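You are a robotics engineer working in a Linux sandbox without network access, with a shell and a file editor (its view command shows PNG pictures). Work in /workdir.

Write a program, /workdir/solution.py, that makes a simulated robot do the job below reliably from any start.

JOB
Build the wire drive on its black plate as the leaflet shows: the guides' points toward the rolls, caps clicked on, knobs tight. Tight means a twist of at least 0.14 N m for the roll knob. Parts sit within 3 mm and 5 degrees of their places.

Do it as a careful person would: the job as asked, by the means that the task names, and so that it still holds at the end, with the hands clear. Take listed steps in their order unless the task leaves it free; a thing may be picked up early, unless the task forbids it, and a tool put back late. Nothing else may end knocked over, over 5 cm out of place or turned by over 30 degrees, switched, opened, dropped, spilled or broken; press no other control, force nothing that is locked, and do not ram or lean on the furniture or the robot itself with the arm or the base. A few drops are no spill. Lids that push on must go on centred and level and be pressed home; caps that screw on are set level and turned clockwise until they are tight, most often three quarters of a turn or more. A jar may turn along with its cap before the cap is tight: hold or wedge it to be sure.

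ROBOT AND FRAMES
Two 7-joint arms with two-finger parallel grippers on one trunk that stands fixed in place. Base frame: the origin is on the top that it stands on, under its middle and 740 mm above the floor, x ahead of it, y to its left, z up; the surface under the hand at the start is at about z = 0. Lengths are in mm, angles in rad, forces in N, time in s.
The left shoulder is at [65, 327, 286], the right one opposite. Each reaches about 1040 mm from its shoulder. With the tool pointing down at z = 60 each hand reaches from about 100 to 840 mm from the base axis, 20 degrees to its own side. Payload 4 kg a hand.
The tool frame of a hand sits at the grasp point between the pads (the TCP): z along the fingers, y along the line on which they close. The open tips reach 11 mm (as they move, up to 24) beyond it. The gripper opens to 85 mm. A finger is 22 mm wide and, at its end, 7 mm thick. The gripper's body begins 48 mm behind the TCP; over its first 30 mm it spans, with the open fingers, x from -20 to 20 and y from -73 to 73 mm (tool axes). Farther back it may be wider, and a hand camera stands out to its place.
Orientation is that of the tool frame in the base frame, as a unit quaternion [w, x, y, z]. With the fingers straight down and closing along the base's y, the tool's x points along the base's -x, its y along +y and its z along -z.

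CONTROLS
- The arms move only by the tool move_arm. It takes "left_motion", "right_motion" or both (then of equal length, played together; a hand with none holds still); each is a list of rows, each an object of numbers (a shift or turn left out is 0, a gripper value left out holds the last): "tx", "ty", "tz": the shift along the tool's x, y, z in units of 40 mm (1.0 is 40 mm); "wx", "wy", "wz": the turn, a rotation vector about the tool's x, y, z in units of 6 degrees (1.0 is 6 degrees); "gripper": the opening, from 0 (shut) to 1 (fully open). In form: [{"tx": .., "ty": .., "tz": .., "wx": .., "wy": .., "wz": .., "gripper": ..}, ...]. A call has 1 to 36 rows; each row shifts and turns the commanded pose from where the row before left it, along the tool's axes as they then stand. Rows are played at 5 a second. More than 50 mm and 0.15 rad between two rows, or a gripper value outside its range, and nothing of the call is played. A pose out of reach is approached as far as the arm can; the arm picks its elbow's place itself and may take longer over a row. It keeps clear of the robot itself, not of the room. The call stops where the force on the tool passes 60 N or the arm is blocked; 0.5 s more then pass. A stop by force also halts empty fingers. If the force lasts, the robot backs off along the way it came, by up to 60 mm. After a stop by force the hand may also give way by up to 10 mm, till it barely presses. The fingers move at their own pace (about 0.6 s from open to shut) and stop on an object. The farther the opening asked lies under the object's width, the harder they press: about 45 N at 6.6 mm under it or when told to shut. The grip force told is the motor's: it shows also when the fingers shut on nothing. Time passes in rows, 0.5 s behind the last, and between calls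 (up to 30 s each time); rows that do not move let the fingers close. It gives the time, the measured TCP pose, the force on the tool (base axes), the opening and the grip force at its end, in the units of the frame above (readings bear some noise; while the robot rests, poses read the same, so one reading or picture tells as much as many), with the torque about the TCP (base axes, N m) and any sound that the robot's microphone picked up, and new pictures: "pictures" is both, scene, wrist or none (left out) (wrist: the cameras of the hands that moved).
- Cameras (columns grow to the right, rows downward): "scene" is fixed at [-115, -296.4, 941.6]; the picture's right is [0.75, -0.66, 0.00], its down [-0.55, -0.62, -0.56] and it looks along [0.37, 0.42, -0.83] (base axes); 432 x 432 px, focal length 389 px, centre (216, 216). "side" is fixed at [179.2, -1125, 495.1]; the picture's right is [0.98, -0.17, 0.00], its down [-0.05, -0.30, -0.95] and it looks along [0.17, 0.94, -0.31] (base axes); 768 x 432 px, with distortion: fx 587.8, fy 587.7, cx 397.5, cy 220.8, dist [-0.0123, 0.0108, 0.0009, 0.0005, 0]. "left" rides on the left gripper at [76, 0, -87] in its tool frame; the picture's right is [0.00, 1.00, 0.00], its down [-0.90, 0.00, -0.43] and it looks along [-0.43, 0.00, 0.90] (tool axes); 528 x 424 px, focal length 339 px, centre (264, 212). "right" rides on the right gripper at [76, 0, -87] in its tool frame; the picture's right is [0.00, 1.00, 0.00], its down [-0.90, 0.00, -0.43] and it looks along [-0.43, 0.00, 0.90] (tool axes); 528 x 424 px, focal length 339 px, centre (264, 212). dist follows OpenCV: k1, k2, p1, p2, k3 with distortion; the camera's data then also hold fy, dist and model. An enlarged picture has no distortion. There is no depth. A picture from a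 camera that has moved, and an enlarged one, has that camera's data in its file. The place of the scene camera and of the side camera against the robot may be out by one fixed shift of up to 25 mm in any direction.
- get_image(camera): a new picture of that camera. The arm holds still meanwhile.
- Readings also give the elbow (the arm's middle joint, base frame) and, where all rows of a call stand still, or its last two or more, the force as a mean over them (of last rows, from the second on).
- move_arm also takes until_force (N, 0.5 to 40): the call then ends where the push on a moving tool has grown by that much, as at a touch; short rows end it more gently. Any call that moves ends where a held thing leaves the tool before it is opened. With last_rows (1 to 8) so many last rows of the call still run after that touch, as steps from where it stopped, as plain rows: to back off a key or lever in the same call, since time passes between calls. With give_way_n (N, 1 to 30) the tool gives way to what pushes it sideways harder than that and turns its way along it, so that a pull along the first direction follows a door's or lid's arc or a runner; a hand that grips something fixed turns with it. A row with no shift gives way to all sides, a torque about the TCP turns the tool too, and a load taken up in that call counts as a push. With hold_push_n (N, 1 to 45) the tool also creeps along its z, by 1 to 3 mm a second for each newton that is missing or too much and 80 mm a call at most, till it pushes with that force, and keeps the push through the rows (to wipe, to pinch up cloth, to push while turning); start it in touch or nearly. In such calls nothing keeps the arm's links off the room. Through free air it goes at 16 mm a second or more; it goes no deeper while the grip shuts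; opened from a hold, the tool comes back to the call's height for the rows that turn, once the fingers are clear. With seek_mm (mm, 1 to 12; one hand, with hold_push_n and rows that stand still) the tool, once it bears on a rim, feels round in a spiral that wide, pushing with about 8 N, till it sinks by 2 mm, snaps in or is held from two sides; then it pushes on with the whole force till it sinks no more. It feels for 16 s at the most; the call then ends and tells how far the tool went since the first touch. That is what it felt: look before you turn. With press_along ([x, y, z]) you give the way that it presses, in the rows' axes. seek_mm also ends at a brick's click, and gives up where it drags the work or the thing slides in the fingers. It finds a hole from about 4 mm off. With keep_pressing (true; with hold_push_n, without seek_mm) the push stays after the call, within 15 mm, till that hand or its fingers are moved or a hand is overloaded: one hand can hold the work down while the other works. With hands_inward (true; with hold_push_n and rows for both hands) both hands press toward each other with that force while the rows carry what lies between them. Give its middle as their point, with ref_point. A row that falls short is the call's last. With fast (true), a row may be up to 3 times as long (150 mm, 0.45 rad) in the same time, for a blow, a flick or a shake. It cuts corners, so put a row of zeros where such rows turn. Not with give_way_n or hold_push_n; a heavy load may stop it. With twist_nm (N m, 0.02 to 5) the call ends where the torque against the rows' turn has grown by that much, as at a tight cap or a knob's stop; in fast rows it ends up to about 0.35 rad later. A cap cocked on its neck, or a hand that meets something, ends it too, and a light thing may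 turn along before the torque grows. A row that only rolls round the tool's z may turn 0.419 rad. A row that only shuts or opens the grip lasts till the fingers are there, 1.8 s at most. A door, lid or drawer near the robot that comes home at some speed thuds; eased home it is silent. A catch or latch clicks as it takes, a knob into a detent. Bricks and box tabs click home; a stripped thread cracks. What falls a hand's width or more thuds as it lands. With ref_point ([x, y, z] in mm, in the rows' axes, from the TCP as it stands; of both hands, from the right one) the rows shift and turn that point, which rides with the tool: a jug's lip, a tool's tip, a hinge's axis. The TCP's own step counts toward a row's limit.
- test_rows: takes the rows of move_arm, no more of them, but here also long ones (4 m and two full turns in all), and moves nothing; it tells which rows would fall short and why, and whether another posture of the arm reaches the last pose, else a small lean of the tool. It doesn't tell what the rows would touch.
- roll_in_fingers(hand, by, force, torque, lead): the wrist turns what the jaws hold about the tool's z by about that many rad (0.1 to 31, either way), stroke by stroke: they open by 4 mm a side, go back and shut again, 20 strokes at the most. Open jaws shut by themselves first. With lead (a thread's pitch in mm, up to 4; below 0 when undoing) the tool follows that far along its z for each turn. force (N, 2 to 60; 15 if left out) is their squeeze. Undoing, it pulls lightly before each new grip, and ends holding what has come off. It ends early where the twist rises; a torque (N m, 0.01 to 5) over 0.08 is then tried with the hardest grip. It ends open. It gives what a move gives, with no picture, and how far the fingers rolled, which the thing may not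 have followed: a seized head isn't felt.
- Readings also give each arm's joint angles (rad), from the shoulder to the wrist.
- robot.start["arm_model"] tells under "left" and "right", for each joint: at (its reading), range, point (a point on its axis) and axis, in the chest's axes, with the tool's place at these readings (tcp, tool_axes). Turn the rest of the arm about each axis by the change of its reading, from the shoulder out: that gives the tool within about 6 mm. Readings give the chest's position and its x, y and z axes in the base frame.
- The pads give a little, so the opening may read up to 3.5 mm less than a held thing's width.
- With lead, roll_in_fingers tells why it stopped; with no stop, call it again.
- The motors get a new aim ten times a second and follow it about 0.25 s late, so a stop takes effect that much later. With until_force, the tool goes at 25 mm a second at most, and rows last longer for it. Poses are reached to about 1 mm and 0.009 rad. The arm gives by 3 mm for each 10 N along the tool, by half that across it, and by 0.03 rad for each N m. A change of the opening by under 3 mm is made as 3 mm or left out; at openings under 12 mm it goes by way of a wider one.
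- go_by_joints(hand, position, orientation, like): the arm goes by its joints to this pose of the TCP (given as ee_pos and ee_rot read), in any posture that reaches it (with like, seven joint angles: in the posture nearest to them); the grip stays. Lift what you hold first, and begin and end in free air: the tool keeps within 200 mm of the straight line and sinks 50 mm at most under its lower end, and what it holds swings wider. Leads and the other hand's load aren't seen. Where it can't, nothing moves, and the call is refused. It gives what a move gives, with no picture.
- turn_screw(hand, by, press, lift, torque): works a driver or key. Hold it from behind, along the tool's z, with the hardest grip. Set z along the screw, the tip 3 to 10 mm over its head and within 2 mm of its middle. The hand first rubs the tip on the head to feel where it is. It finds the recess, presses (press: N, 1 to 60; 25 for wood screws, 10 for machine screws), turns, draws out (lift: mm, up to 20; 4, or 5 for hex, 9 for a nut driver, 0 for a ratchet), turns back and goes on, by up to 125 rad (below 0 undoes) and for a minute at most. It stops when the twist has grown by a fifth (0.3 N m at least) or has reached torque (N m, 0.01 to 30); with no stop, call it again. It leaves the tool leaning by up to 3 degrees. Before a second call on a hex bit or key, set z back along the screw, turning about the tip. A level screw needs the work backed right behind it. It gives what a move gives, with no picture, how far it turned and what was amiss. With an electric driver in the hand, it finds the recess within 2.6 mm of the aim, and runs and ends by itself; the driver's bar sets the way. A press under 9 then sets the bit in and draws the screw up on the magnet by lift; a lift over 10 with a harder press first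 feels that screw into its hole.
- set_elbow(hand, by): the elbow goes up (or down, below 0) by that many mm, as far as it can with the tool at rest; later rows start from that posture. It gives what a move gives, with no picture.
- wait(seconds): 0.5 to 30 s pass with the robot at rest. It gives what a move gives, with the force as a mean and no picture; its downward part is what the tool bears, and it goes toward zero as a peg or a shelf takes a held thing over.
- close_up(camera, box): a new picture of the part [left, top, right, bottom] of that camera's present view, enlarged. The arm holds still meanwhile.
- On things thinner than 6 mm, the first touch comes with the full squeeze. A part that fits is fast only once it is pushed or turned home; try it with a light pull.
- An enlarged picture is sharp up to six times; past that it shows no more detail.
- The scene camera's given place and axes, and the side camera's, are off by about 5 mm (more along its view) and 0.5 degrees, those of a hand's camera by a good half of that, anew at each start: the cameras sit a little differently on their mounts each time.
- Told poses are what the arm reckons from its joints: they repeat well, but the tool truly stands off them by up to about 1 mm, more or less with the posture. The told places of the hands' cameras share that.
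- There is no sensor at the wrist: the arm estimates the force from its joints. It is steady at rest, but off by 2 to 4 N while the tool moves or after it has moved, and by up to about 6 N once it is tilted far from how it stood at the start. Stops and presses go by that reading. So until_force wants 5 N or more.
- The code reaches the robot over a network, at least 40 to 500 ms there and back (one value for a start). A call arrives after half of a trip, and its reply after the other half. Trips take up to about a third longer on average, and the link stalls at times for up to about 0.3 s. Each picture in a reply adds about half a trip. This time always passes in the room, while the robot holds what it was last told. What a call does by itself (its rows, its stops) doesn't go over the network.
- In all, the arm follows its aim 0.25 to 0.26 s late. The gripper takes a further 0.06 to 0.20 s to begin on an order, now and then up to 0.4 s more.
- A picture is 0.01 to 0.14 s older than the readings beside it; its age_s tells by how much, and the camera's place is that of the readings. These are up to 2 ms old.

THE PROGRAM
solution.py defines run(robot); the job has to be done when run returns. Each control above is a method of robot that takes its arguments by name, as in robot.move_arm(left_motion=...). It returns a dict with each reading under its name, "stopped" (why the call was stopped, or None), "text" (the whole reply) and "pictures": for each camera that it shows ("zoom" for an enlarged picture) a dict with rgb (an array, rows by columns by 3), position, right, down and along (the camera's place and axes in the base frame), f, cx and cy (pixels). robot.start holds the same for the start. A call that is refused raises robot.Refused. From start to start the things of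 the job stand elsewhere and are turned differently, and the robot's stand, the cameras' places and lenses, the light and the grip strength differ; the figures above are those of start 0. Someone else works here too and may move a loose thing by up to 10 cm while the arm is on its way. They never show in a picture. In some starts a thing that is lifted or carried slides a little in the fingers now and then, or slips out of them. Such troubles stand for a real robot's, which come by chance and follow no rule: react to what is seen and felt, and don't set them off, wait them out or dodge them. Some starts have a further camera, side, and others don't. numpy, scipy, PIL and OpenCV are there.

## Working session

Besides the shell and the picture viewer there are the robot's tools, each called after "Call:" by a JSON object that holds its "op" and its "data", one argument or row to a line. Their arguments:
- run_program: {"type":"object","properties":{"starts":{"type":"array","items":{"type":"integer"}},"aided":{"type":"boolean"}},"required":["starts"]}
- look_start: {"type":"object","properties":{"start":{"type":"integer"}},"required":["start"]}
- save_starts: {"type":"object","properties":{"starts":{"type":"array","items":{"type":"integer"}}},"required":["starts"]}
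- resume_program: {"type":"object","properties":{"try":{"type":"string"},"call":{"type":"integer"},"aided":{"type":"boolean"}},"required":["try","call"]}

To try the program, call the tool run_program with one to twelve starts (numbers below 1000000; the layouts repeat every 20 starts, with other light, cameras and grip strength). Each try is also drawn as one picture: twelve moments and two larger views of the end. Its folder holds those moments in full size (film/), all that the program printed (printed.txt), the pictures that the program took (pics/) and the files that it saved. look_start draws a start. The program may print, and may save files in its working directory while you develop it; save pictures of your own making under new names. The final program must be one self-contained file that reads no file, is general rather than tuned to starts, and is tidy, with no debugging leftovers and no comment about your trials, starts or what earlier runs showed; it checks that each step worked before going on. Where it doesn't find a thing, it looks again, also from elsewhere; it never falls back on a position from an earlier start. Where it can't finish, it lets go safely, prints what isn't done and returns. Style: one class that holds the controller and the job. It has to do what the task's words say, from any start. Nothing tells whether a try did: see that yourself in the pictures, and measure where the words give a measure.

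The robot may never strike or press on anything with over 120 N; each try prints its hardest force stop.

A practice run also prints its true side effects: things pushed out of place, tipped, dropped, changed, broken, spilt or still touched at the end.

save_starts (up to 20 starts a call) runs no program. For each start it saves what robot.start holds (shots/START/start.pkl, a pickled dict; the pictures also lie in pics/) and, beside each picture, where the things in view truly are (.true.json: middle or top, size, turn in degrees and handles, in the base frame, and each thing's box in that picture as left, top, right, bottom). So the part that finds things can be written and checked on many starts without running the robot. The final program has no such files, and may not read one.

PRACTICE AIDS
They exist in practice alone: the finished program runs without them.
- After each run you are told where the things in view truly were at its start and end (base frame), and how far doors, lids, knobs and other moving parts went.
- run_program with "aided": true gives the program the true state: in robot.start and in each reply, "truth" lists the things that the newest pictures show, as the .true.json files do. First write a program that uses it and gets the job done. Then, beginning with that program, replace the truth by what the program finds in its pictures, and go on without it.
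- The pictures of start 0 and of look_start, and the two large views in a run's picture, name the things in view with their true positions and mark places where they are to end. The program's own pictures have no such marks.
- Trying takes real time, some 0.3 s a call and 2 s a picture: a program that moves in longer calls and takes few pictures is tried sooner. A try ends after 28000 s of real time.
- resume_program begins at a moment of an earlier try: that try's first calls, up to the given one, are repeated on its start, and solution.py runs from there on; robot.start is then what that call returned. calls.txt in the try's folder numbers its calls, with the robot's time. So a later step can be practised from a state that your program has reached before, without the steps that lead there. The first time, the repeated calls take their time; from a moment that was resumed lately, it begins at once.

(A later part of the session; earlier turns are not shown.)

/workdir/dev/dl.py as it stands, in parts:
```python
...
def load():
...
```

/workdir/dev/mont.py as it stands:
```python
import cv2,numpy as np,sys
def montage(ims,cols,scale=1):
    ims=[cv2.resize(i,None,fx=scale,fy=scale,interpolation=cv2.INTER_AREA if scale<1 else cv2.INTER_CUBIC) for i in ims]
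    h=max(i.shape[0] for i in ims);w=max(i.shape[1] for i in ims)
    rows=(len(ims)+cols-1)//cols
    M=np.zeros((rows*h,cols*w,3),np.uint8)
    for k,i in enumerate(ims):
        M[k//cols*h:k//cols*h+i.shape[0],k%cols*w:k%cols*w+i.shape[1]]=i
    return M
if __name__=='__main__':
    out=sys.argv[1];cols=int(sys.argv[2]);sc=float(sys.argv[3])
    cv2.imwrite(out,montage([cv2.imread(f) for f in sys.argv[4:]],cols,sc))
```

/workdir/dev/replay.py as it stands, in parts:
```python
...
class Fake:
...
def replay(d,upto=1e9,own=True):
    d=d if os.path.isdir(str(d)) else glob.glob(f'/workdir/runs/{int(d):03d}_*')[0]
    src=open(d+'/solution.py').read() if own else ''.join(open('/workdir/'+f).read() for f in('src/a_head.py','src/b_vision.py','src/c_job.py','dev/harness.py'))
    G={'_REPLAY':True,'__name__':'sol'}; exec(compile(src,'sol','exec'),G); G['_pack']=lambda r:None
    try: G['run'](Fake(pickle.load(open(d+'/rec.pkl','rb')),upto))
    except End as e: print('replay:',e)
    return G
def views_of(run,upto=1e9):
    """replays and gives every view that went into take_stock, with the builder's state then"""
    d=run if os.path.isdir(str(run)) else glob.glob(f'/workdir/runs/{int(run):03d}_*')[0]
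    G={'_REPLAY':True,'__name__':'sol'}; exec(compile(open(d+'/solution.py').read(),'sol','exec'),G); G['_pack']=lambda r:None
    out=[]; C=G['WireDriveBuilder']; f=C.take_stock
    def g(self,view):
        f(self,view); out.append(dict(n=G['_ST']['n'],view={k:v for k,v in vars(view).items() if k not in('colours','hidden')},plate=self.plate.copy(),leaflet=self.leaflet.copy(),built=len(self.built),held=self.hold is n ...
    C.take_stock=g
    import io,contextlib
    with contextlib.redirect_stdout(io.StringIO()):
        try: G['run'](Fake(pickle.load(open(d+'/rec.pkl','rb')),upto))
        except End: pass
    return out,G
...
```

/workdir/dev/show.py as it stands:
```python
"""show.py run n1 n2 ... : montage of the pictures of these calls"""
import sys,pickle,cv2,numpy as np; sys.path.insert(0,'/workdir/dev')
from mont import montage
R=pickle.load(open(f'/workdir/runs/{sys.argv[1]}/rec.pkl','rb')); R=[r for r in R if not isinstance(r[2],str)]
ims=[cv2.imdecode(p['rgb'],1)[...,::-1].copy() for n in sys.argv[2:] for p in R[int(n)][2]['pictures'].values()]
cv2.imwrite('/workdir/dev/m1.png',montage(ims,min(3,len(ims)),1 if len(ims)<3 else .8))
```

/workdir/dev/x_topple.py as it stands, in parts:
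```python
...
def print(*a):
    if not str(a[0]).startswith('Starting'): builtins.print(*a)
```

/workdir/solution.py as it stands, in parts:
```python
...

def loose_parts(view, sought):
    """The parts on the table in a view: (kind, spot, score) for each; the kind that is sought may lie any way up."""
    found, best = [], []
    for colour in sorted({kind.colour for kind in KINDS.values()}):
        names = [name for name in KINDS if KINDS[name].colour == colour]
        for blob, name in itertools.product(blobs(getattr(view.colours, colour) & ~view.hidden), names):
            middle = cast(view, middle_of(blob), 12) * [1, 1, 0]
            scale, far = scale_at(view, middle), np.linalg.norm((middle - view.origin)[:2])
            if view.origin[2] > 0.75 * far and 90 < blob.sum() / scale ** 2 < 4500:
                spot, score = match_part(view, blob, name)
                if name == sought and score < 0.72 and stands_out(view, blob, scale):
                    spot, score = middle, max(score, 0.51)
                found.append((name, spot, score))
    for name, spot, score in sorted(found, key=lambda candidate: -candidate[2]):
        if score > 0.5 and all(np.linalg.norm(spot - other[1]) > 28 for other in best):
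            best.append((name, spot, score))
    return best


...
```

```bash
cd /workdir; awk '$1>=154 && $1<=170' runs/035_start104/log.txt | grep -v fit_edges | cut -c1-200;  awk '$1>=259 && $1<=294' runs/035_start104/log.txt | grep -v fit_edges | cut -c1-250 | head -40; python3 dev/show.py 035_start104 158 174 178 181 248 253
```

```text
 154  316.0       > move r 4  [157.5 293.6 108.4] F [-0.3 1.2 -0.2] w 22.1 j 1.5 0.7 0.3 1.7 -1.0 0.5 1.4 
 154  316.0       = H(roll gear,[-11.97   0.    37.17],l29.8,t75.0,w22.1)
 154  316.0     = H(roll gear,[-11.97   0.    37.17],l29.8,t75.0,w22.1)
 154  316.0   PUT_DOWN
 154  316.0     TRAVEL P(180.0,231.9,108.2,y-90.0,l29.8)
 155  317.6       > move r 5  [180.9 232.4 108.3] F [-0.9 1.4 0.3] w 0.0 j 1.5 0.6 0.2 1.9 -1.2 0.3 1.4 {'stopped': 'stopped in row 4 (right hand): the held thing left the tool; the comma'}
 156  318.9     > move r 1  [180.8 232.3 108.0] F [-0.6 0.4 0.3] w 30.0 j 1.5 0.6 0.3 1.9 -1.2 0.3 1.4 
 156  318.9     !! the roll gear slipped out of the fingers
 156  318.9   RECOVER roll gear
 157  320.5     > move r 4  [180.7 231.6 165.4] F [-1.6 3.0 0.2] w 30.0 j 1.6 0.5 0.4 1.9 -0.9 0.5 1.1 
 157  320.5     LOOK_ROUND
 157  320.5       TRAVEL P(181.0,203.5,229.6,y-90.0,l25.0)
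 158  322.1         > move r 4  [180.9 204.7 229.8] F [0.0 0.8 1.0] w 30.0 j 1.8 0.4 0.7 1.8 -0.7 0.7 0.8 
 159  322.1       > get_image
 159  322.1     SEARCH_PLATE roll gear
 160  324.2       > move r 1  [181.0 204.7 229.5] F [-0.2 0.8 0.8] w 85.2 j 1.8 0.4 0.7 1.8 -0.7 0.7 0.8 
 160  324.2       TRAVEL P(356.6,-46.1,210.0,y-45.1,l0.0)
 161  327.8         > move r 14  [356.0 -47.0 210.5] F [-1.0 0.5 2.7] w 85.2 j 1.2 0.4 0.6 1.8 -0.2 1.0 1.9 
 162  329.1       > wait r 0 {'seconds': 0.5} [356.0 -46.9 210.5] F [-1.2 0.5 2.7] w 85.2 j 1.2 0.4 0.6 1.8 -0.2 1.0 1.9 
 163  329.1       > get_image
 163  329.1       TRAVEL P(396.2,-46.2,210.0,y-135.1,l0.0)
 164  333.4         > move r 15  [396.3 -45.9 210.5] F [-0.6 0.4 1.6] w 85.2 j 1.4 0.6 1.0 1.7 -0.5 1.2 0.6 
 165  334.7       > wait r 0 {'seconds': 0.5} [396.2 -45.9 210.6] F [-0.6 0.6 1.6] w 85.2 j 1.4 0.6 1.0 1.7 -0.5 1.2 0.6 
 166  334.7       > get_image
 166  334.7       TRAVEL P(396.3,27.4,210.0,y-225.1,l0.0)
 167  337.3         > set_ r 0 {'by': 200} [396.6 -46.1 210.3] F [-0.3 -0.1 1.1] w 85.2 j 1.1 0.4 0.6 1.7 -0.3 1.1 0.3 {'right hand out of reach, approached as far as the arm can': 'row 1'}
 168  341.1         > move r 15  [395.8 27.2 210.1] F [-1.2 -1.4 1.5] w 85.2 j 1.4 0.6 0.9 1.5 -0.5 1.2 -1.2 
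 169  342.4       > wait r 0 {'seconds': 0.5} [395.8 27.2 210.3] F [-1.1 -1.2 1.4] w 85.2 j 1.4 0.6 0.9 1.5 -0.5 1.2 -1.2 
 170  342.4       > get_image
 170  342.4       = []
 170  342.4   PICK roll gear G(4.6,<roll gear [ 537.3 -161.9]>,right,P(526.7,-161.9,37.9,y-180.0,l38.0),21.8,31.8)
 259  685.3       > move r 4  [158.1 264.6 108.5] F [-1.4 -0.5 -0.9] w 40.4 j 1.0 1.0 -0.3 1.1 -0.3 1.2 1.9 
 259  685.3       = H(roll gear,[-5.54  0.   15.45],l151.5,t180.0,w40.4)
 259  685.3     = H(roll gear,[-5.54  0.   15.45],l151.5,t180.0,w40.4)
 259  685.3   PUT_DOWN
 259  685.3     TRAVEL P(138.8,207.8,101.7,y-150.0,l70.0)
 260  688.5       > move r 36  [137.4 291.0 339.6] F [6.7 -11.3 0.9] w 40.4 j 1.1 0.7 -0.2 0.9 -0.4 1.4 1.4 {'right hand out of reach, approached as far as the arm can': 'row 11 (row 11: the arm would meet the other arm; short by 6.0 mm and ', 'the l
 260  688.5       REFUSED go_by_joints it found no way there; nothing moved
 261  691.0       > move r 25  [148.8 331.3 339.1] F [-0.1 1.2 -0.3] w 40.4 j 1.0 0.6 -0.2 1.2 -0.6 1.1 1.2 {'right hand out of reach, approached as far as the arm can': 'row 7 (row 7: the arm would meet the other arm; short by 4.0 mm and 0.', 'the l
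 262  694.2       > move r 30  [150.1 416.9 339.8] F [0.1 1.6 -1.6] w 40.4 j 1.6 0.5 0.2 1.5 -0.6 0.2 0.5 {'right hand out of reach, approached as far as the arm can': 'row 12 (row 12: the arm would meet the other arm; short by 10.0 mm and'}
 262  694.2     !! the hand can't get there with the roll gear
 262  694.2   RECOVER roll gear
 263  695.8     > move r 4  [194.7 459.9 339.8] F [-0.6 1.3 -1.3] w 40.4 j 1.5 0.6 0.2 1.3 -0.6 0.3 0.6 
 263  695.8     PUT_DOWN
 263  695.8       TRAVEL P(175.5,200.0,101.7,y-180.0,l70.0)
 263  695.8         REFUSED go_by_joints it found no way there; nothing moved
 264  700.5         > move r 17  [229.2 433.3 343.6] F [0.5 0.3 0.1] w 40.4 j 1.9 0.7 0.7 1.3 0.5 0.3 -1.0 {'right hand out of reach, approached as far as the arm can': 'row 6 (row 6: the arm would meet the other arm; short by 9.0 mm and 0.'}
 265  701.6         > move r 20  [229.5 433.1 343.7] F [0.5 0.2 0.3] w 40.4 j 1.9 0.7 0.7 1.3 0.5 0.3 -1.0 {'right hand out of reach, approached as far as the arm can': 'row 2 (row 2: the arm would meet the other arm; short by 19.0 mm and 0'}
 265  701.6         REFUSED go_by_joints it found no way there; nothing moved
 266  703.1         > move r 13  [229.5 433.1 343.6] F [0.6 0.2 0.3] w 40.4 j 1.9 0.7 0.7 1.3 0.5 0.3 -1.0 {'right hand out of reach, approached as far as the arm can': 'row 2 (row 2: the arm would meet the other arm; short by 19.0 mm and 0'}
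 267  704.3         > move r 20  [229.5 433.1 343.6] F [0.6 0.2 0.3] w 40.4 j 1.9 0.7 0.7 1.3 0.5 0.3 -1.0 {'right hand out of reach, approached as far as the arm can': 'row 2 (row 2: the arm would meet the other arm; short by 19.0 mm and 0'}
 267  704.3       !! the hand can't get there with the roll gear
 267  704.3     !! the hand can't get there with the roll gear
 267  704.3   PUT_DOWN
 267  704.3     TRAVEL P(215.5,200.0,101.7,y-180.0,l70.0)
 267  704.3       REFUSED go_by_joints it found no way there; nothing moved
 268  705.8       > move r 11  [229.5 433.1 343.6] F [0.6 0.3 0.2] w 40.4 j 1.9 0.7 0.7 1.3 0.5 0.3 -1.0 {'right hand out of reach, approached as far as the arm can': 'row 2 (row 2: the arm would meet the other arm; short by 20.0 mm and 0'}
 269  707.0       > move r 18  [229.5 433.1 343.6] F [0.7 0.0 0.3] w 40.4 j 1.9 0.7 0.7 1.3 0.5 0.3 -1.0 {'right hand out of reach, approached as far as the arm can': 'row 2 (row 2: the arm would meet the other arm; short by 20.0 mm and 0'}
 269  707.0       REFUSED go_by_joints it found no way there; nothing moved
 270  708.4       > move r 11  [229.5 433.1 343.6] F [0.5 0.1 0.3] w 40.4 j 1.9 0.7 0.7 1.3 0.5 0.3 -1.0 {'right hand out of reach, approached as far as the arm can': 'row 2 (row 2: the arm would meet the other arm; short by 20.0 mm and 0'}
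 271  709.5       > move r 18  [229.5 433.1 343.6] F [0.5 0.1 0.2] w 40.4 j 1.9 0.7 0.7 1.3 0.5 0.3 -1.0 {'right hand out of reach, approached as far as the arm can': 'row 2 (row 2: the arm would meet the other arm; short by 20.0 mm and 0'}
 271  709.5     !! the hand can't get there with the roll gear
 271  709.5   RECOVER roll gear
 272  710.9     > move r 3  [229.5 433.1 343.8] F [-0.7 -0.2 0.4] w 40.4 j 1.9 0.7 0.6 1.3 0.5 0.3 -1.1 
 272  710.9     PUT_DOWN
 272  710.9       TRAVEL P(115.5,180.0,101.7,y-180.0,l70.0)
 272  710.9         REFUSED go_by_joints it found no way there; nothing moved
 273  712.4         > move r 15  [229.5 433.1 343.6] F [-0.5 -0.2 0.5] w 40.4 j 1.9 0.7 0.6 1.3 0.5 0.3 -1.1 {'right hand out of reach, approached as far as the arm can': 'row 2 (row 2: the arm would meet the other arm; short by 21.0 mm and 0'}
 274  713.6         > move r 22  [229.5 433.1 343.6] F [-0.7 -0.2 0.3] w 40.4 j 1.9 0.7 0.6 1.3 0.5 0.3 -1.1 {'right hand out of reach, approached as far as the arm can': 'row 2 (row 2: the arm would meet the other arm; short by 21.0 mm and 0'}
 274  713.6         REFUSED go_by_joints it found no way there; nothing moved
 275  715.0         > move r 15  [229.5 433.2 343.6] F [-0.6 0.0 0.5] w 40.4 j 1.9 0.7 0.6 1.3 0.5 0.3 -1.1 {'right hand out of reach, approached as far as the arm can': 'row 2 (row 2: the arm would meet the other arm; short by 21.0 mm and 0'}
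```

View /workdir/dev/m1.png

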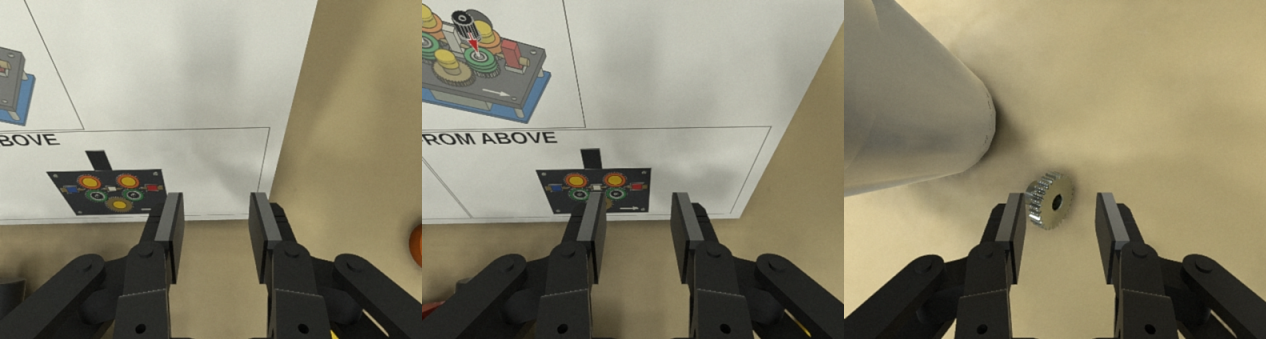

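```bash
cd /workdir; grep -n "SURVEY" -A400 runs/035_start104/log.txt | grep "= \[\[" | tail -1 | cut -c1-100; cat > /tmp/e10.py <<'EOF'
import sys,pickle,time,numpy as np; sys.path.insert(0,'/workdir/dev'); sys.path.insert(0,'/workdir')
import replay, io, contextlib, cv2
from mont import montage
np.set_printoptions(suppress=True,precision=1)
d='/workdir/runs/'+sys.argv[1]; ns=list(map(int,sys.argv[2:]))
G={'_REPLAY':True,'__name__':'sol'}; exec(compile(open(d+'/solution.py').read(),'sol','exec'),G); G['_pack']=lambda r:None
C=G['WireDriveBuilder']; f=C.take_stock; lp=G['loose_parts']; out=[]; ims=[]
def g(self,v):
    f(self,v)
    if G['_ST']['n'] in ns:
        r=lp(v,self.sought); out.append(f"{G['_ST']['n']} {[(x[0],x[1][:2],round(x[2],2)) for x in r]}")
        im=v.rgb.copy(); im[v.hidden]//=2; im[v.colours.grey&~v.hidden]=(255,0,255)
        for x in r: cv2.circle(im,tuple(int(t) for t in G['project'](v,x[1])),12,(0,255,0),2)
        ims.append(im[...,::-1].copy())
C.take_stock=g
with contextlib.redirect_stdout(io.StringIO()):
    try: G['run'](replay.Fake(pickle.load(open(d+'/rec.pkl','rb')),max(ns)+1))
    except replay.End: pass
print('\n'.join(out).replace('array','').replace('np.float64',''))
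cv2.imwrite('/workdir/dev/m1.png',montage(ims,2,1))
EOF
python3 /tmp/e10.py 035_start104 159 163 166 170
```

```text
65-  51   99.1   = [[376.43  -9.37  50.   -90.05] [538.    9.    0.  -88.7] [<drive gear [310.5 276.
159 [('roll gear', ([400.29, 126.65]), (0.54)), ('roll gear', ([-74.53, 192.91]), 0.51)]
163 [('grooved roll', ([ 409.47, -162.7 ]), (0.88)), ('plain roll', ([ 513.35, -337.26]), (0.87)), ('knob', ([492.6 , -65.66]), (0.82)), ('knob', ([ 276.7 , -239.38]), (0.82)), ('cap', ([ 449.4 , -248.24]), (0.81)), ('cap', ([ 256.96, -344.77]), (0.78)), ('grooved roll', ([ 208.34, -244.96]), (0.64)), ('outlet guide', ([466.87,  31.5 ]), (0.64)), ('roll gear', ([398.  , 136.45]), (0.57))]
166 [('knob', ([493.84, -65.87]), (0.92)), ('grooved roll', ([ 409.  , -163.05]), (0.87)), ('cap', ([ 449.4 , -248.14]), (0.84)), ('inlet guide', ([323.25, 144.87]), (0.83)), ('grooved roll', ([ 208.52, -244.25]), (0.82)), ('knob', ([ 277.16, -239.1 ]), (0.82)), ('cap', ([ 258.99, -341.14]), (0.75)), ('roll gear', ([460.14, -45.24]), 0.51), ('roll gear', ([ 537.34, -161.87]), 0.51)]
170 [('middle guide', ([392.19, 129.78]), (0.74)), ('inlet guide', ([326.1 , 141.22]), (0.72)), ('outlet guide', ([466.11,  33.13]), (0.71)), ('roll gear', ([459.31, -43.47]), 0.51)]
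```

View /workdir/dev/m1.png

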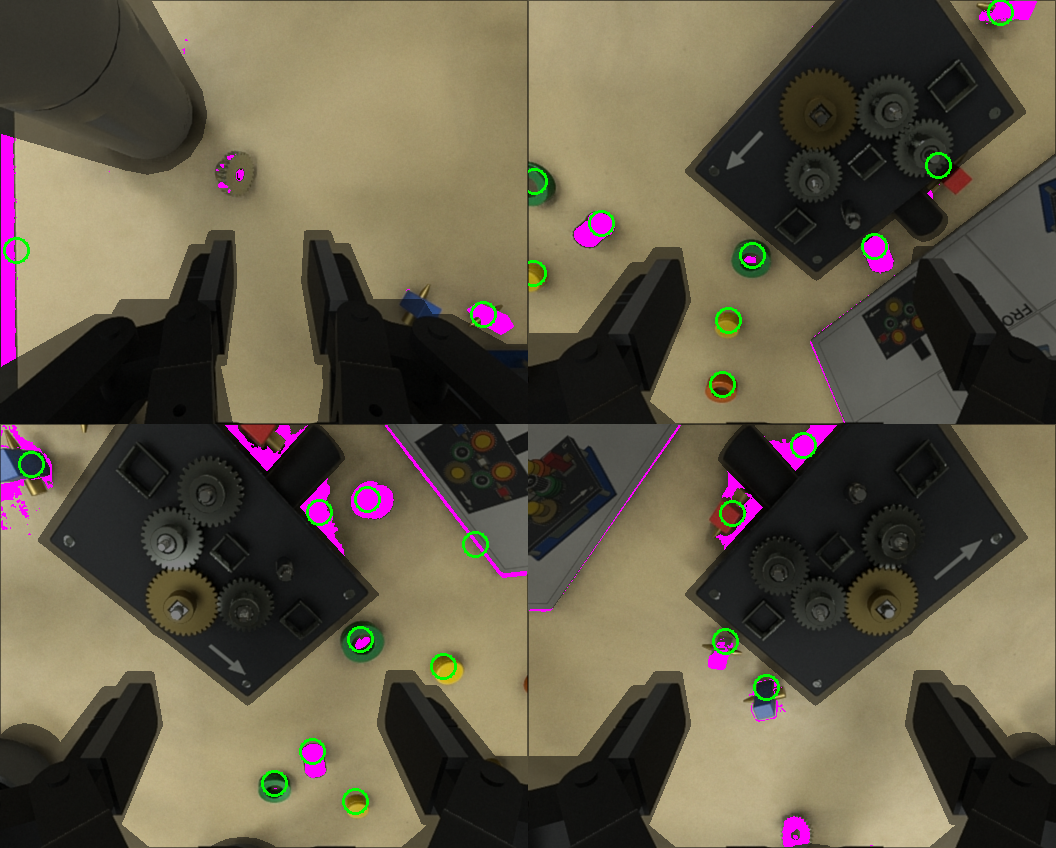

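```bash
cd /workdir; cp -r src dev/src_035; wc -l src/*; cat dev/build.sh; cat src/a_head.py
```

```text
  318 src/a_head.py
  559 src/b_vision.py
  708 src/c_job.py
 1585 total
#!/bin/bash
# dev/build.sh [final | extra-file]
cd /workdir
cat src/a_head.py src/b_vision.py src/c_job.py > solution.py
if [ "$1" != final ]; then cat dev/harness.py $1 >> solution.py; fi
python3 -m py_compile solution.py && wc -l solution.py
"""Builds the wire drive on its plate, in the order of the leaflet.

The hand cameras find the plate, the leaflet and the loose parts. Each part is
looked at closely, gripped, measured again in the fingers above its place and
pushed home. Lengths are in mm and angles in degrees unless noted.
"""
import itertools
from collections import Counter, namedtuple
from contextlib import suppress
from functools import partial
from types import SimpleNamespace

import cv2
import numpy as np
from scipy import ndimage
from scipy.linalg import null_space
from scipy.spatial import ConvexHull
from scipy.spatial.transform import Rotation

# ------------------------------------------------------------------ the kit

# body: the upright cylinders (radius, top) that make up a part's outline;
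# reach: the radius it takes up on the table; width: what the fingers close on
# (for a guide, across its flat sides); tips: the fingertips' height over its foot,
# as a rule and where room is short; period: the turn after which it fits again,
# 0 if it fits at any.
Kind = namedtuple("Kind", "colour body reach width tips period")
KINDS = {
    "drive gear": Kind("brass", ((26.5, 10), (11, 24)), 27, 21.8, (12.5, 16), 90),
    "roll gear": Kind("grey", ((20.5, 10), (11, 24)), 21, 21.8, (12.5, 16), 0),
    "plain roll": Kind("orange", ((20, 13),), 20, 40, (3.5, 5.5), 0),
    "grooved roll": Kind("green", ((20, 13),), 20, 40, (3.5, 3.5), 0),
    "inlet guide": Kind("blue", ((10, 42),), 26, 16, (27, 34), 360),
    "middle guide": Kind("white", ((7.7, 42),), 20, 12, (27, 34), 180),
    "outlet guide": Kind("red", ((10, 42),), 26, 16, (27, 34), 360),
    "cap": Kind("yellow", ((13.5, 15),), 14, 27, (4, 6), 0),
    "knob": Kind("grey", ((14, 3), (12.5, 28)), 14, 25, (17, 20), 0),
}
BORES = {"roll gear": 6.8, "plain roll": 11.8, "grooved roll": 11.8, "cap": 4.3, "knob": 3.3}  # their radii
SQUARE = ((5.75, -5.75), (5.75, 5.75), (-5.75, 5.75), (-5.75, -5.75))  # the drive gear's bore
# A guide is a block with brass cones along its x, 17 mm over its foot: (x, radius) at each cone's two ends.
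POINT_AND_SOCKET = (((9, 3.25), (14, 3.25)), ((16, 3), (25, 1.1)), ((-9, 6), (-19, 6)))
TWO_POINTS = (((7, 3), (12, 3)), ((12, 3), (19, 1.1)), ((-7, 3), (-12, 3)), ((-12, 3), (-19, 1.1)))
GUIDES = {"inlet guide": POINT_AND_SOCKET, "middle guide": TWO_POINTS, "outlet guide": POINT_AND_SOCKET}
THREAD, PITCH = 5.5, 1.0  # how far a knob is screwed down, and how far for each turn
TIGHT = 0.22              # N m; the job asks for 0.14 at least

# The plate's frame: origin in the middle of its top, x along the arrow, y toward
# the motor. A place gives the part's foot when it is home, the height at which
# it first meets the plate, and for a guide the way that its point faces.
Place = namedtuple("Place", "name kind foot entry facing")
PLATE_TOP = 50.0
FRONT, BACK, WIRE, SHAFT = -2.45, 38.5, 18.0, -33.8
PLACES = (
    Place("drive gear", "drive gear", (0, SHAFT, 0), 33, 0),
    Place("front left gear", "roll gear", (-35, FRONT, 0), 36, 0),
    Place("front right gear", "roll gear", (35, FRONT, 0), 36, 0),
    Place("back left gear", "roll gear", (-35, BACK, 0), 33, 0),
    Place("back right gear", "roll gear", (35, BACK, 0), 33, 0),
    Place("left plain roll", "plain roll", (-35, BACK, 10), 24, 0),
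    Place("right plain roll", "plain roll", (35, BACK, 10), 24, 0),
    Place("left grooved roll", "grooved roll", (-35, FRONT, 10), 24, 0),
    Place("right grooved roll", "grooved roll", (35, FRONT, 10), 24, 0),
    Place("inlet guide", "inlet guide", (-74.9, WIRE, 0), 14, 0),
    Place("middle guide", "middle guide", (0, WIRE, 0), 14, 0),
    Place("outlet guide", "outlet guide", (74.9, WIRE, 0), 14, 180),
    Place("left cap", "cap", (-35, BACK, 24), 33, 0),
    Place("right cap", "cap", (35, BACK, 24), 33, 0),
    Place("drive gear's cap", "cap", (0, SHAFT, 24), 33, 0),
    Place("left knob", "knob", (-35, FRONT, 24), 36, 0),
    Place("right knob", "knob", (35, FRONT, 24), 36, 0),
)
ARROW = ((80.1, -51.9), (65.75, -45.75), (65.75, -50.35), (39.9, -50.35),
         (39.9, -53.45), (65.75, -53.45), (65.75, -58.05))
HOUSING = ((-101, -71, -50), (101, 71, 0.5))
MOTOR = (15.5, -22.0, 117.0)     # a cylinder along y: its radius, the z of its axis, the y of its end
LEAFLET = (210.0, 139.0, 266.0)  # half its width; how far back and up its top edge is

# ---------------------------------------------------------------- the robot

SIDES = {"left": 1, "right": -1}
SHOULDER = {hand: np.array([60.0, 330.0 * side, 285.7]) for hand, side in SIDES.items()}
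UPPER_ARM, FOREARM, WRIST_TO_TCP = 421.0, 314.0, 309.5
# The robot's own feet on the table, as upright cylinders (x, y, radius, top).
ROBOT_FEET = ((60, 330, 58, 330), (60, -330, 58, 330), (0, 0, 50, 330), (52, 0, 32, 105))
# Rounds of spots (x, y on a hand's own side, yaw) from above which the table is searched.
SCANS = (((300, 450, 180), (520, 380, 135), (400, 0, 90), (250, 130, 90)),
         ((150, 520, 150), (450, 500, 100), (560, 200, 200), (330, 200, 220), (120, 100, 30)))
HOVER = 70.0  # a hand looks at a part from this far above its grip
LEANS = (0, 12, 22, 30, 38, -12, -22, -30, -38, 46, -46)  # the leans at which a hand may grip
STEEPEST = (-50.0, 70.0)  # a part is put down by a hand that leans no more than this
UPRIGHT = 6.0  # a part is fitted by a hand that leans no more than this
HIGH = 345.0  # at this height a hand is clear of everything on the table
UP = np.array([0.0, 0.0, 1.0])

# A hand's pose: the TCP, the turn about the vertical (unwrapped, so that it tells
# the wrist's winding) and the lean about the line on which the fingers close.
Pose = namedtuple("Pose", "at yaw lean")

# How a part rests on the table, in the frame of its yaw: its tilt about y, its twist
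# about its own axis, and where its foot is.
Rest = namedtuple("Rest", "tilt twist foot")
STANDING = Rest(0.0, 0.0, np.zeros(3))

# A way to take a part: how good it is, the hand and its pose, the width that the
# fingers close on and their opening before that.
Grip = namedtuple("Grip", "merit part hand pose width opening")

# A part in the fingers: its foot in the tool's frame, the hand's lean at which it
# stands upright, its yaw less the hand's, and the opening that it keeps.
Hold = namedtuple("Hold", "name foot lean twist width")


def turned(axis, degrees):
    """The matrix of a turn about x, y or z."""
    c, s = np.cos(np.radians(degrees)), np.sin(np.radians(degrees))
    return np.array({"x": [[1, 0, 0], [0, c, -s], [0, s, c]],
                     "y": [[c, 0, s], [0, 1, 0], [-s, 0, c]],
                     "z": [[c, -s, 0], [s, c, 0], [0, 0, 1]]}[axis], float)


def tool_axes(yaw, lean):
    """The axes of a hand that points down; its camera is on the side that faces away from the yaw."""
    return turned("z", yaw) @ turned("y", lean + 180)


def wrapped(degrees, period=360):
    return (degrees + period / 2) % period - period / 2


def heading(vector):
    return np.degrees(np.arctan2(vector[1], vector[0]))


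def unit(vectors):
    return vectors / (np.linalg.norm(vectors, axis=-1, keepdims=True) + 1e-12)


def tip_reach(opening):
    """How far the fingertips stand beyond the TCP."""
    return 24.0 - 13.0 * ((opening - 10.0) / 75.0) ** 2


def finger_balls(opening, side):
    """Balls (x, y, z, radius) that fill one finger, in the tool's frame."""
    y, z = opening / 2, tip_reach(opening)
    balls = [(x, y + 3.8, z - d, 3.8) for x in (-7.2, 0, 7.2) for d in (3.8, 12, 22, 33)]
    balls += [(x, y + 8, z - d, 5.5) for x in (-3, 3) for d in (12, 22, 32)]
    balls += [(0, y + 16, z - 52, 18), (0, 53, -66, 20), (0, 20, -70, 22)]
    return np.array(balls, float) * [1, side, 1, 1]


def hand_balls(opening):
    """Balls that fill the whole hand with its cameras, up to the wrist."""
    body = [(0, 0, z, 46) for z in range(-120, -340, -40)]
    body += [(84, 0, -102, 26), (55, 0, -116, 18), (-44, 0, -116, 30),
             (58, -28, -164, 28), (58, 28, -164, 28)]
    return np.vstack([finger_balls(opening, 1), finger_balls(opening, -1), body])


def finger_solids(opening):
    """The corners of boxes that cover both fingers, in the tool's frame."""
    y, z = opening / 2, tip_reach(opening)
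    boxes = [box_corners((-11.5, y, z - 40), (11.5, y + 8.5, z + 0.5)),
             box_corners((-9, y + 4, z - 50), (9, y + 15, z - 5)),
             box_corners((-14, y + 2, z - 64), (14, y + 26, z - 42)),
             np.vstack([box_corners((-18, y + 1, z - 62), (18, y + 28, z - 52)),
                        box_corners((-18, min(y, 4), -80), (18, 72, -66))])]
    return [box * [1, side, 1] for box in boxes for side in (1, -1)]


def box_corners(low, high):
    return np.array(list(itertools.product(*zip(low, high))), float)


def cylinder_corners(foot, radius, top):
    angles = np.linspace(0, 2 * np.pi, 16, endpoint=False)
    return foot + np.array([(radius * np.cos(a), radius * np.sin(a), z) for a in angles for z in (0, top)])


def placed(frame, points):
    """Points of an upright frame (x, y, z, yaw) in the base frame."""
    return np.asarray(points, float) @ turned("z", frame[3]).T + frame[:3]


def new_part(name, spot, error, yaw=None):
    """A part on the table; its yaw is None until it has been measured."""
    return SimpleNamespace(name=name, votes=Counter({name: 0.1}), spot=spot, error=error, yaw=yaw, rest=STANDING)


def on_axis(part, height):
    """The point of a part's own axis at this height over its foot."""
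    return placed(np.r_[part.spot, part.yaw or 0], part.rest.foot + height * turned("y", part.rest.tilt)[:, 2])


def attitude(part, yaw):
    """A part's tilt and twist as a hand at this yaw has them."""
    turn = 0 if part.yaw is None else part.yaw - yaw
    axis = turned("z", turn) @ turned("y", part.rest.tilt)[:, 2]
    return heading(axis[[2, 0]]), part.rest.twist + turn


def fallen_rests(name):
    """The ways in which a guide can lie: on a flat side, on its head, or propped up by its brass."""
    half = KINDS[name].width / 2
    profile = [(side * (half + 1), z) for side in (-1, 1) for z in (-21, 21)]
    profile += [(x, side * radius - 4) for _, (x, radius) in GUIDES[name] for side in (-1, 1)]
    ways = [(90, 90, half), (90, 270, half)]
    ways += [(heading([-z, x]), 0, -offset) for x, z, offset in ConvexHull(profile).equations if z > -0.999]
    return [Rest(tilt, twist, height * UP - 21 * turned("y", tilt)[:, 2]) for tilt, twist, height in ways]


def leaning_rest(name, tilt):
    """How a round part rests at this tilt, with its middle over its spot."""
    body, axes = KINDS[name].body, turned("y", tilt)
    lowest = min((cylinder_corners(np.zeros(3), *cylinder) @ axes[2]).min() for cylinder in body)
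    return Rest(tilt, 0.0, np.array([-body[-1][1] / 2 * axes[0, 2], 0, -lowest]))


def raised(pose, by):
    return pose._replace(at=pose.at + by * UP)


def wrist_of(hand, pose):
    """The middle of the wrist, from the shoulder."""
    return pose.at - WRIST_TO_TCP * tool_axes(pose.yaw, pose.lean)[:, 2] - SHOULDER[hand]


def ease(hand, pose):
    """How far a pose lies within the elbow's range (mm) and the wrist's (degrees)."""
    wrist = wrist_of(hand, pose)
    span, winding = np.linalg.norm(wrist), SIDES[hand] * (pose.yaw - heading(wrist))
    droop = np.arccos(np.clip((span ** 2 + FOREARM ** 2 - UPPER_ARM ** 2) / (2 * span * FOREARM), -1, 1))
    forearm = turned("z", heading(wrist)) @ turned("y", np.degrees(droop - np.arcsin(wrist[2] / span)))[:, 0]
    bend = np.degrees(np.arccos(np.clip(forearm @ tool_axes(pose.yaw, pose.lean)[:, 2], -1, 1)))
    return min(span - 255, 720 - span, 2 * (winding - 25), 2 * (335 - winding), 2 * (114 - bend))


def yaws_for(hand, point, step, first=0.0):
    """The yaws, step apart, that a wrist over this point can be wound to."""
    middle = heading(point - SHOULDER[hand]) + 180 * SIDES[hand]
    return [yaw for yaw in first % step + np.arange(-720, 720, step) if abs(yaw - middle) < 175]


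def in_steps(poses):
    """The poses after the first, with as many between them as the rows' limits ask for."""
    path = []
    for a, b in zip(poses, poses[1:]):
        size = max(np.linalg.norm(b.at - a.at) / 40, np.hypot(b.yaw - a.yaw, b.lean - a.lean) / 7.5)
        count = int(np.ceil(size - 1e-3))
        path += [Pose(*(p + (q - p) * (k + 1) / count for p, q in zip(a, b))) for k in range(count)]
    return path or [poses[-1]]


def in_between(poses):
    """The poses, with two more between each pair."""
    return [Pose(*(p + (q - p) * k / 3 for p, q in zip(a, b))) for a, b in zip(poses, poses[1:]) for k in (1, 2, 3)]


def lifted(hand, pose, height):
    """The pose raised to at least this height, away from the other arm and drawn in to stay within reach."""
    pose = raised(pose, max(0.0, height - pose.at[2]))
    apart = (pose.at - SHOULDER[hand] * [1, -1, 1]) * [1, 1, 0]
    pose = pose._replace(at=pose.at + max(0.55 * pose.at[2] - np.linalg.norm(apart), 0) * unit(apart))
    wrist = wrist_of(hand, pose)
    excess = np.hypot(*wrist[:2]) - np.sqrt(max(722 ** 2 - wrist[2] ** 2, 0))
    return pose._replace(at=pose.at - max(excess, 0) * unit(wrist * [1, 1, 0]))


def route(hand, start, goal, height):
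    """A way up to this height, round the shoulder and down to the goal."""
    ends = []
    for pose in (start, goal):
        wrist = wrist_of(hand, lifted(hand, pose, height))
        ends.append(np.array([np.hypot(*wrist[:2]), heading(wrist), wrist[2], pose.yaw, pose.lean]))
    change = abs(ends[1] - ends[0])
    sweep = np.radians(change[1]) * max(ends[0][0], ends[1][0])
    count = int(max(np.linalg.norm([change[0], sweep, change[2]]) / 38, np.hypot(*change[3:]) / 7.4)) + 2
    crossing = []
    for radius, azimuth, z, yaw, lean in np.linspace(*ends, count):
        wrist = SHOULDER[hand] + turned("z", azimuth) @ [radius, 0, z]
        crossing.append(Pose(wrist + WRIST_TO_TCP * tool_axes(yaw, lean)[:, 2], yaw, lean))
    return in_steps([start, *crossing, goal])


def grip_pose(tips, width, yaw, lean):
    """The hand's pose with its fingertips closed on this point; leaning, it uses the lower corner of its pads."""
    aside = -np.clip(lean / 3, -5, 5)
    tips = tips + (max(2 - tips[2], 0) + (11 - abs(aside)) * abs(np.sin(np.radians(lean)))) * UP
    return Pose(tips - tool_axes(yaw, lean) @ [aside, 0, tip_reach(width)], yaw, lean)


def held_corners(hold, margin=0.0):
    """The corners of a cylinder round the held part, in the tool's frame."""
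    kind = KINDS[hold.name]
    corners = cylinder_corners(-margin * UP, kind.reach + margin, kind.body[-1][1] + 2 * margin)
    return corners @ tool_axes(0, hold.lean) + hold.foot


def carry_pose(hold, foot, yaw):
    """The hand's pose, at this yaw, that has the held part upright on this spot."""
    return Pose(foot - tool_axes(yaw, hold.lean) @ hold.foot, yaw, hold.lean)


def landing_pose(hold, spot, yaw):
    """The hand's pose that has the held part as nearly upright as it can, and it or the hand just on the table."""
    lean, balls = np.clip(hold.lean, *STEEPEST), hand_balls(hold.width)
    part, centres = (points @ tool_axes(yaw, lean).T for points in (held_corners(hold), balls[:, :3]))
    return Pose(spot - [*part.mean(0)[:2], min(*part[:, 2], *(centres[:, 2] - balls[:, 3]))], yaw, lean)


def much_the_same(pose, other):
    near = np.linalg.norm(other.at - pose.at) < 30
    return near and abs(other.yaw - pose.yaw) < 40 and abs(other.lean - pose.lean) < 15


def best_of(grips):
    return max(filter(None, grips), key=lambda grip: grip.merit, default=None)
```

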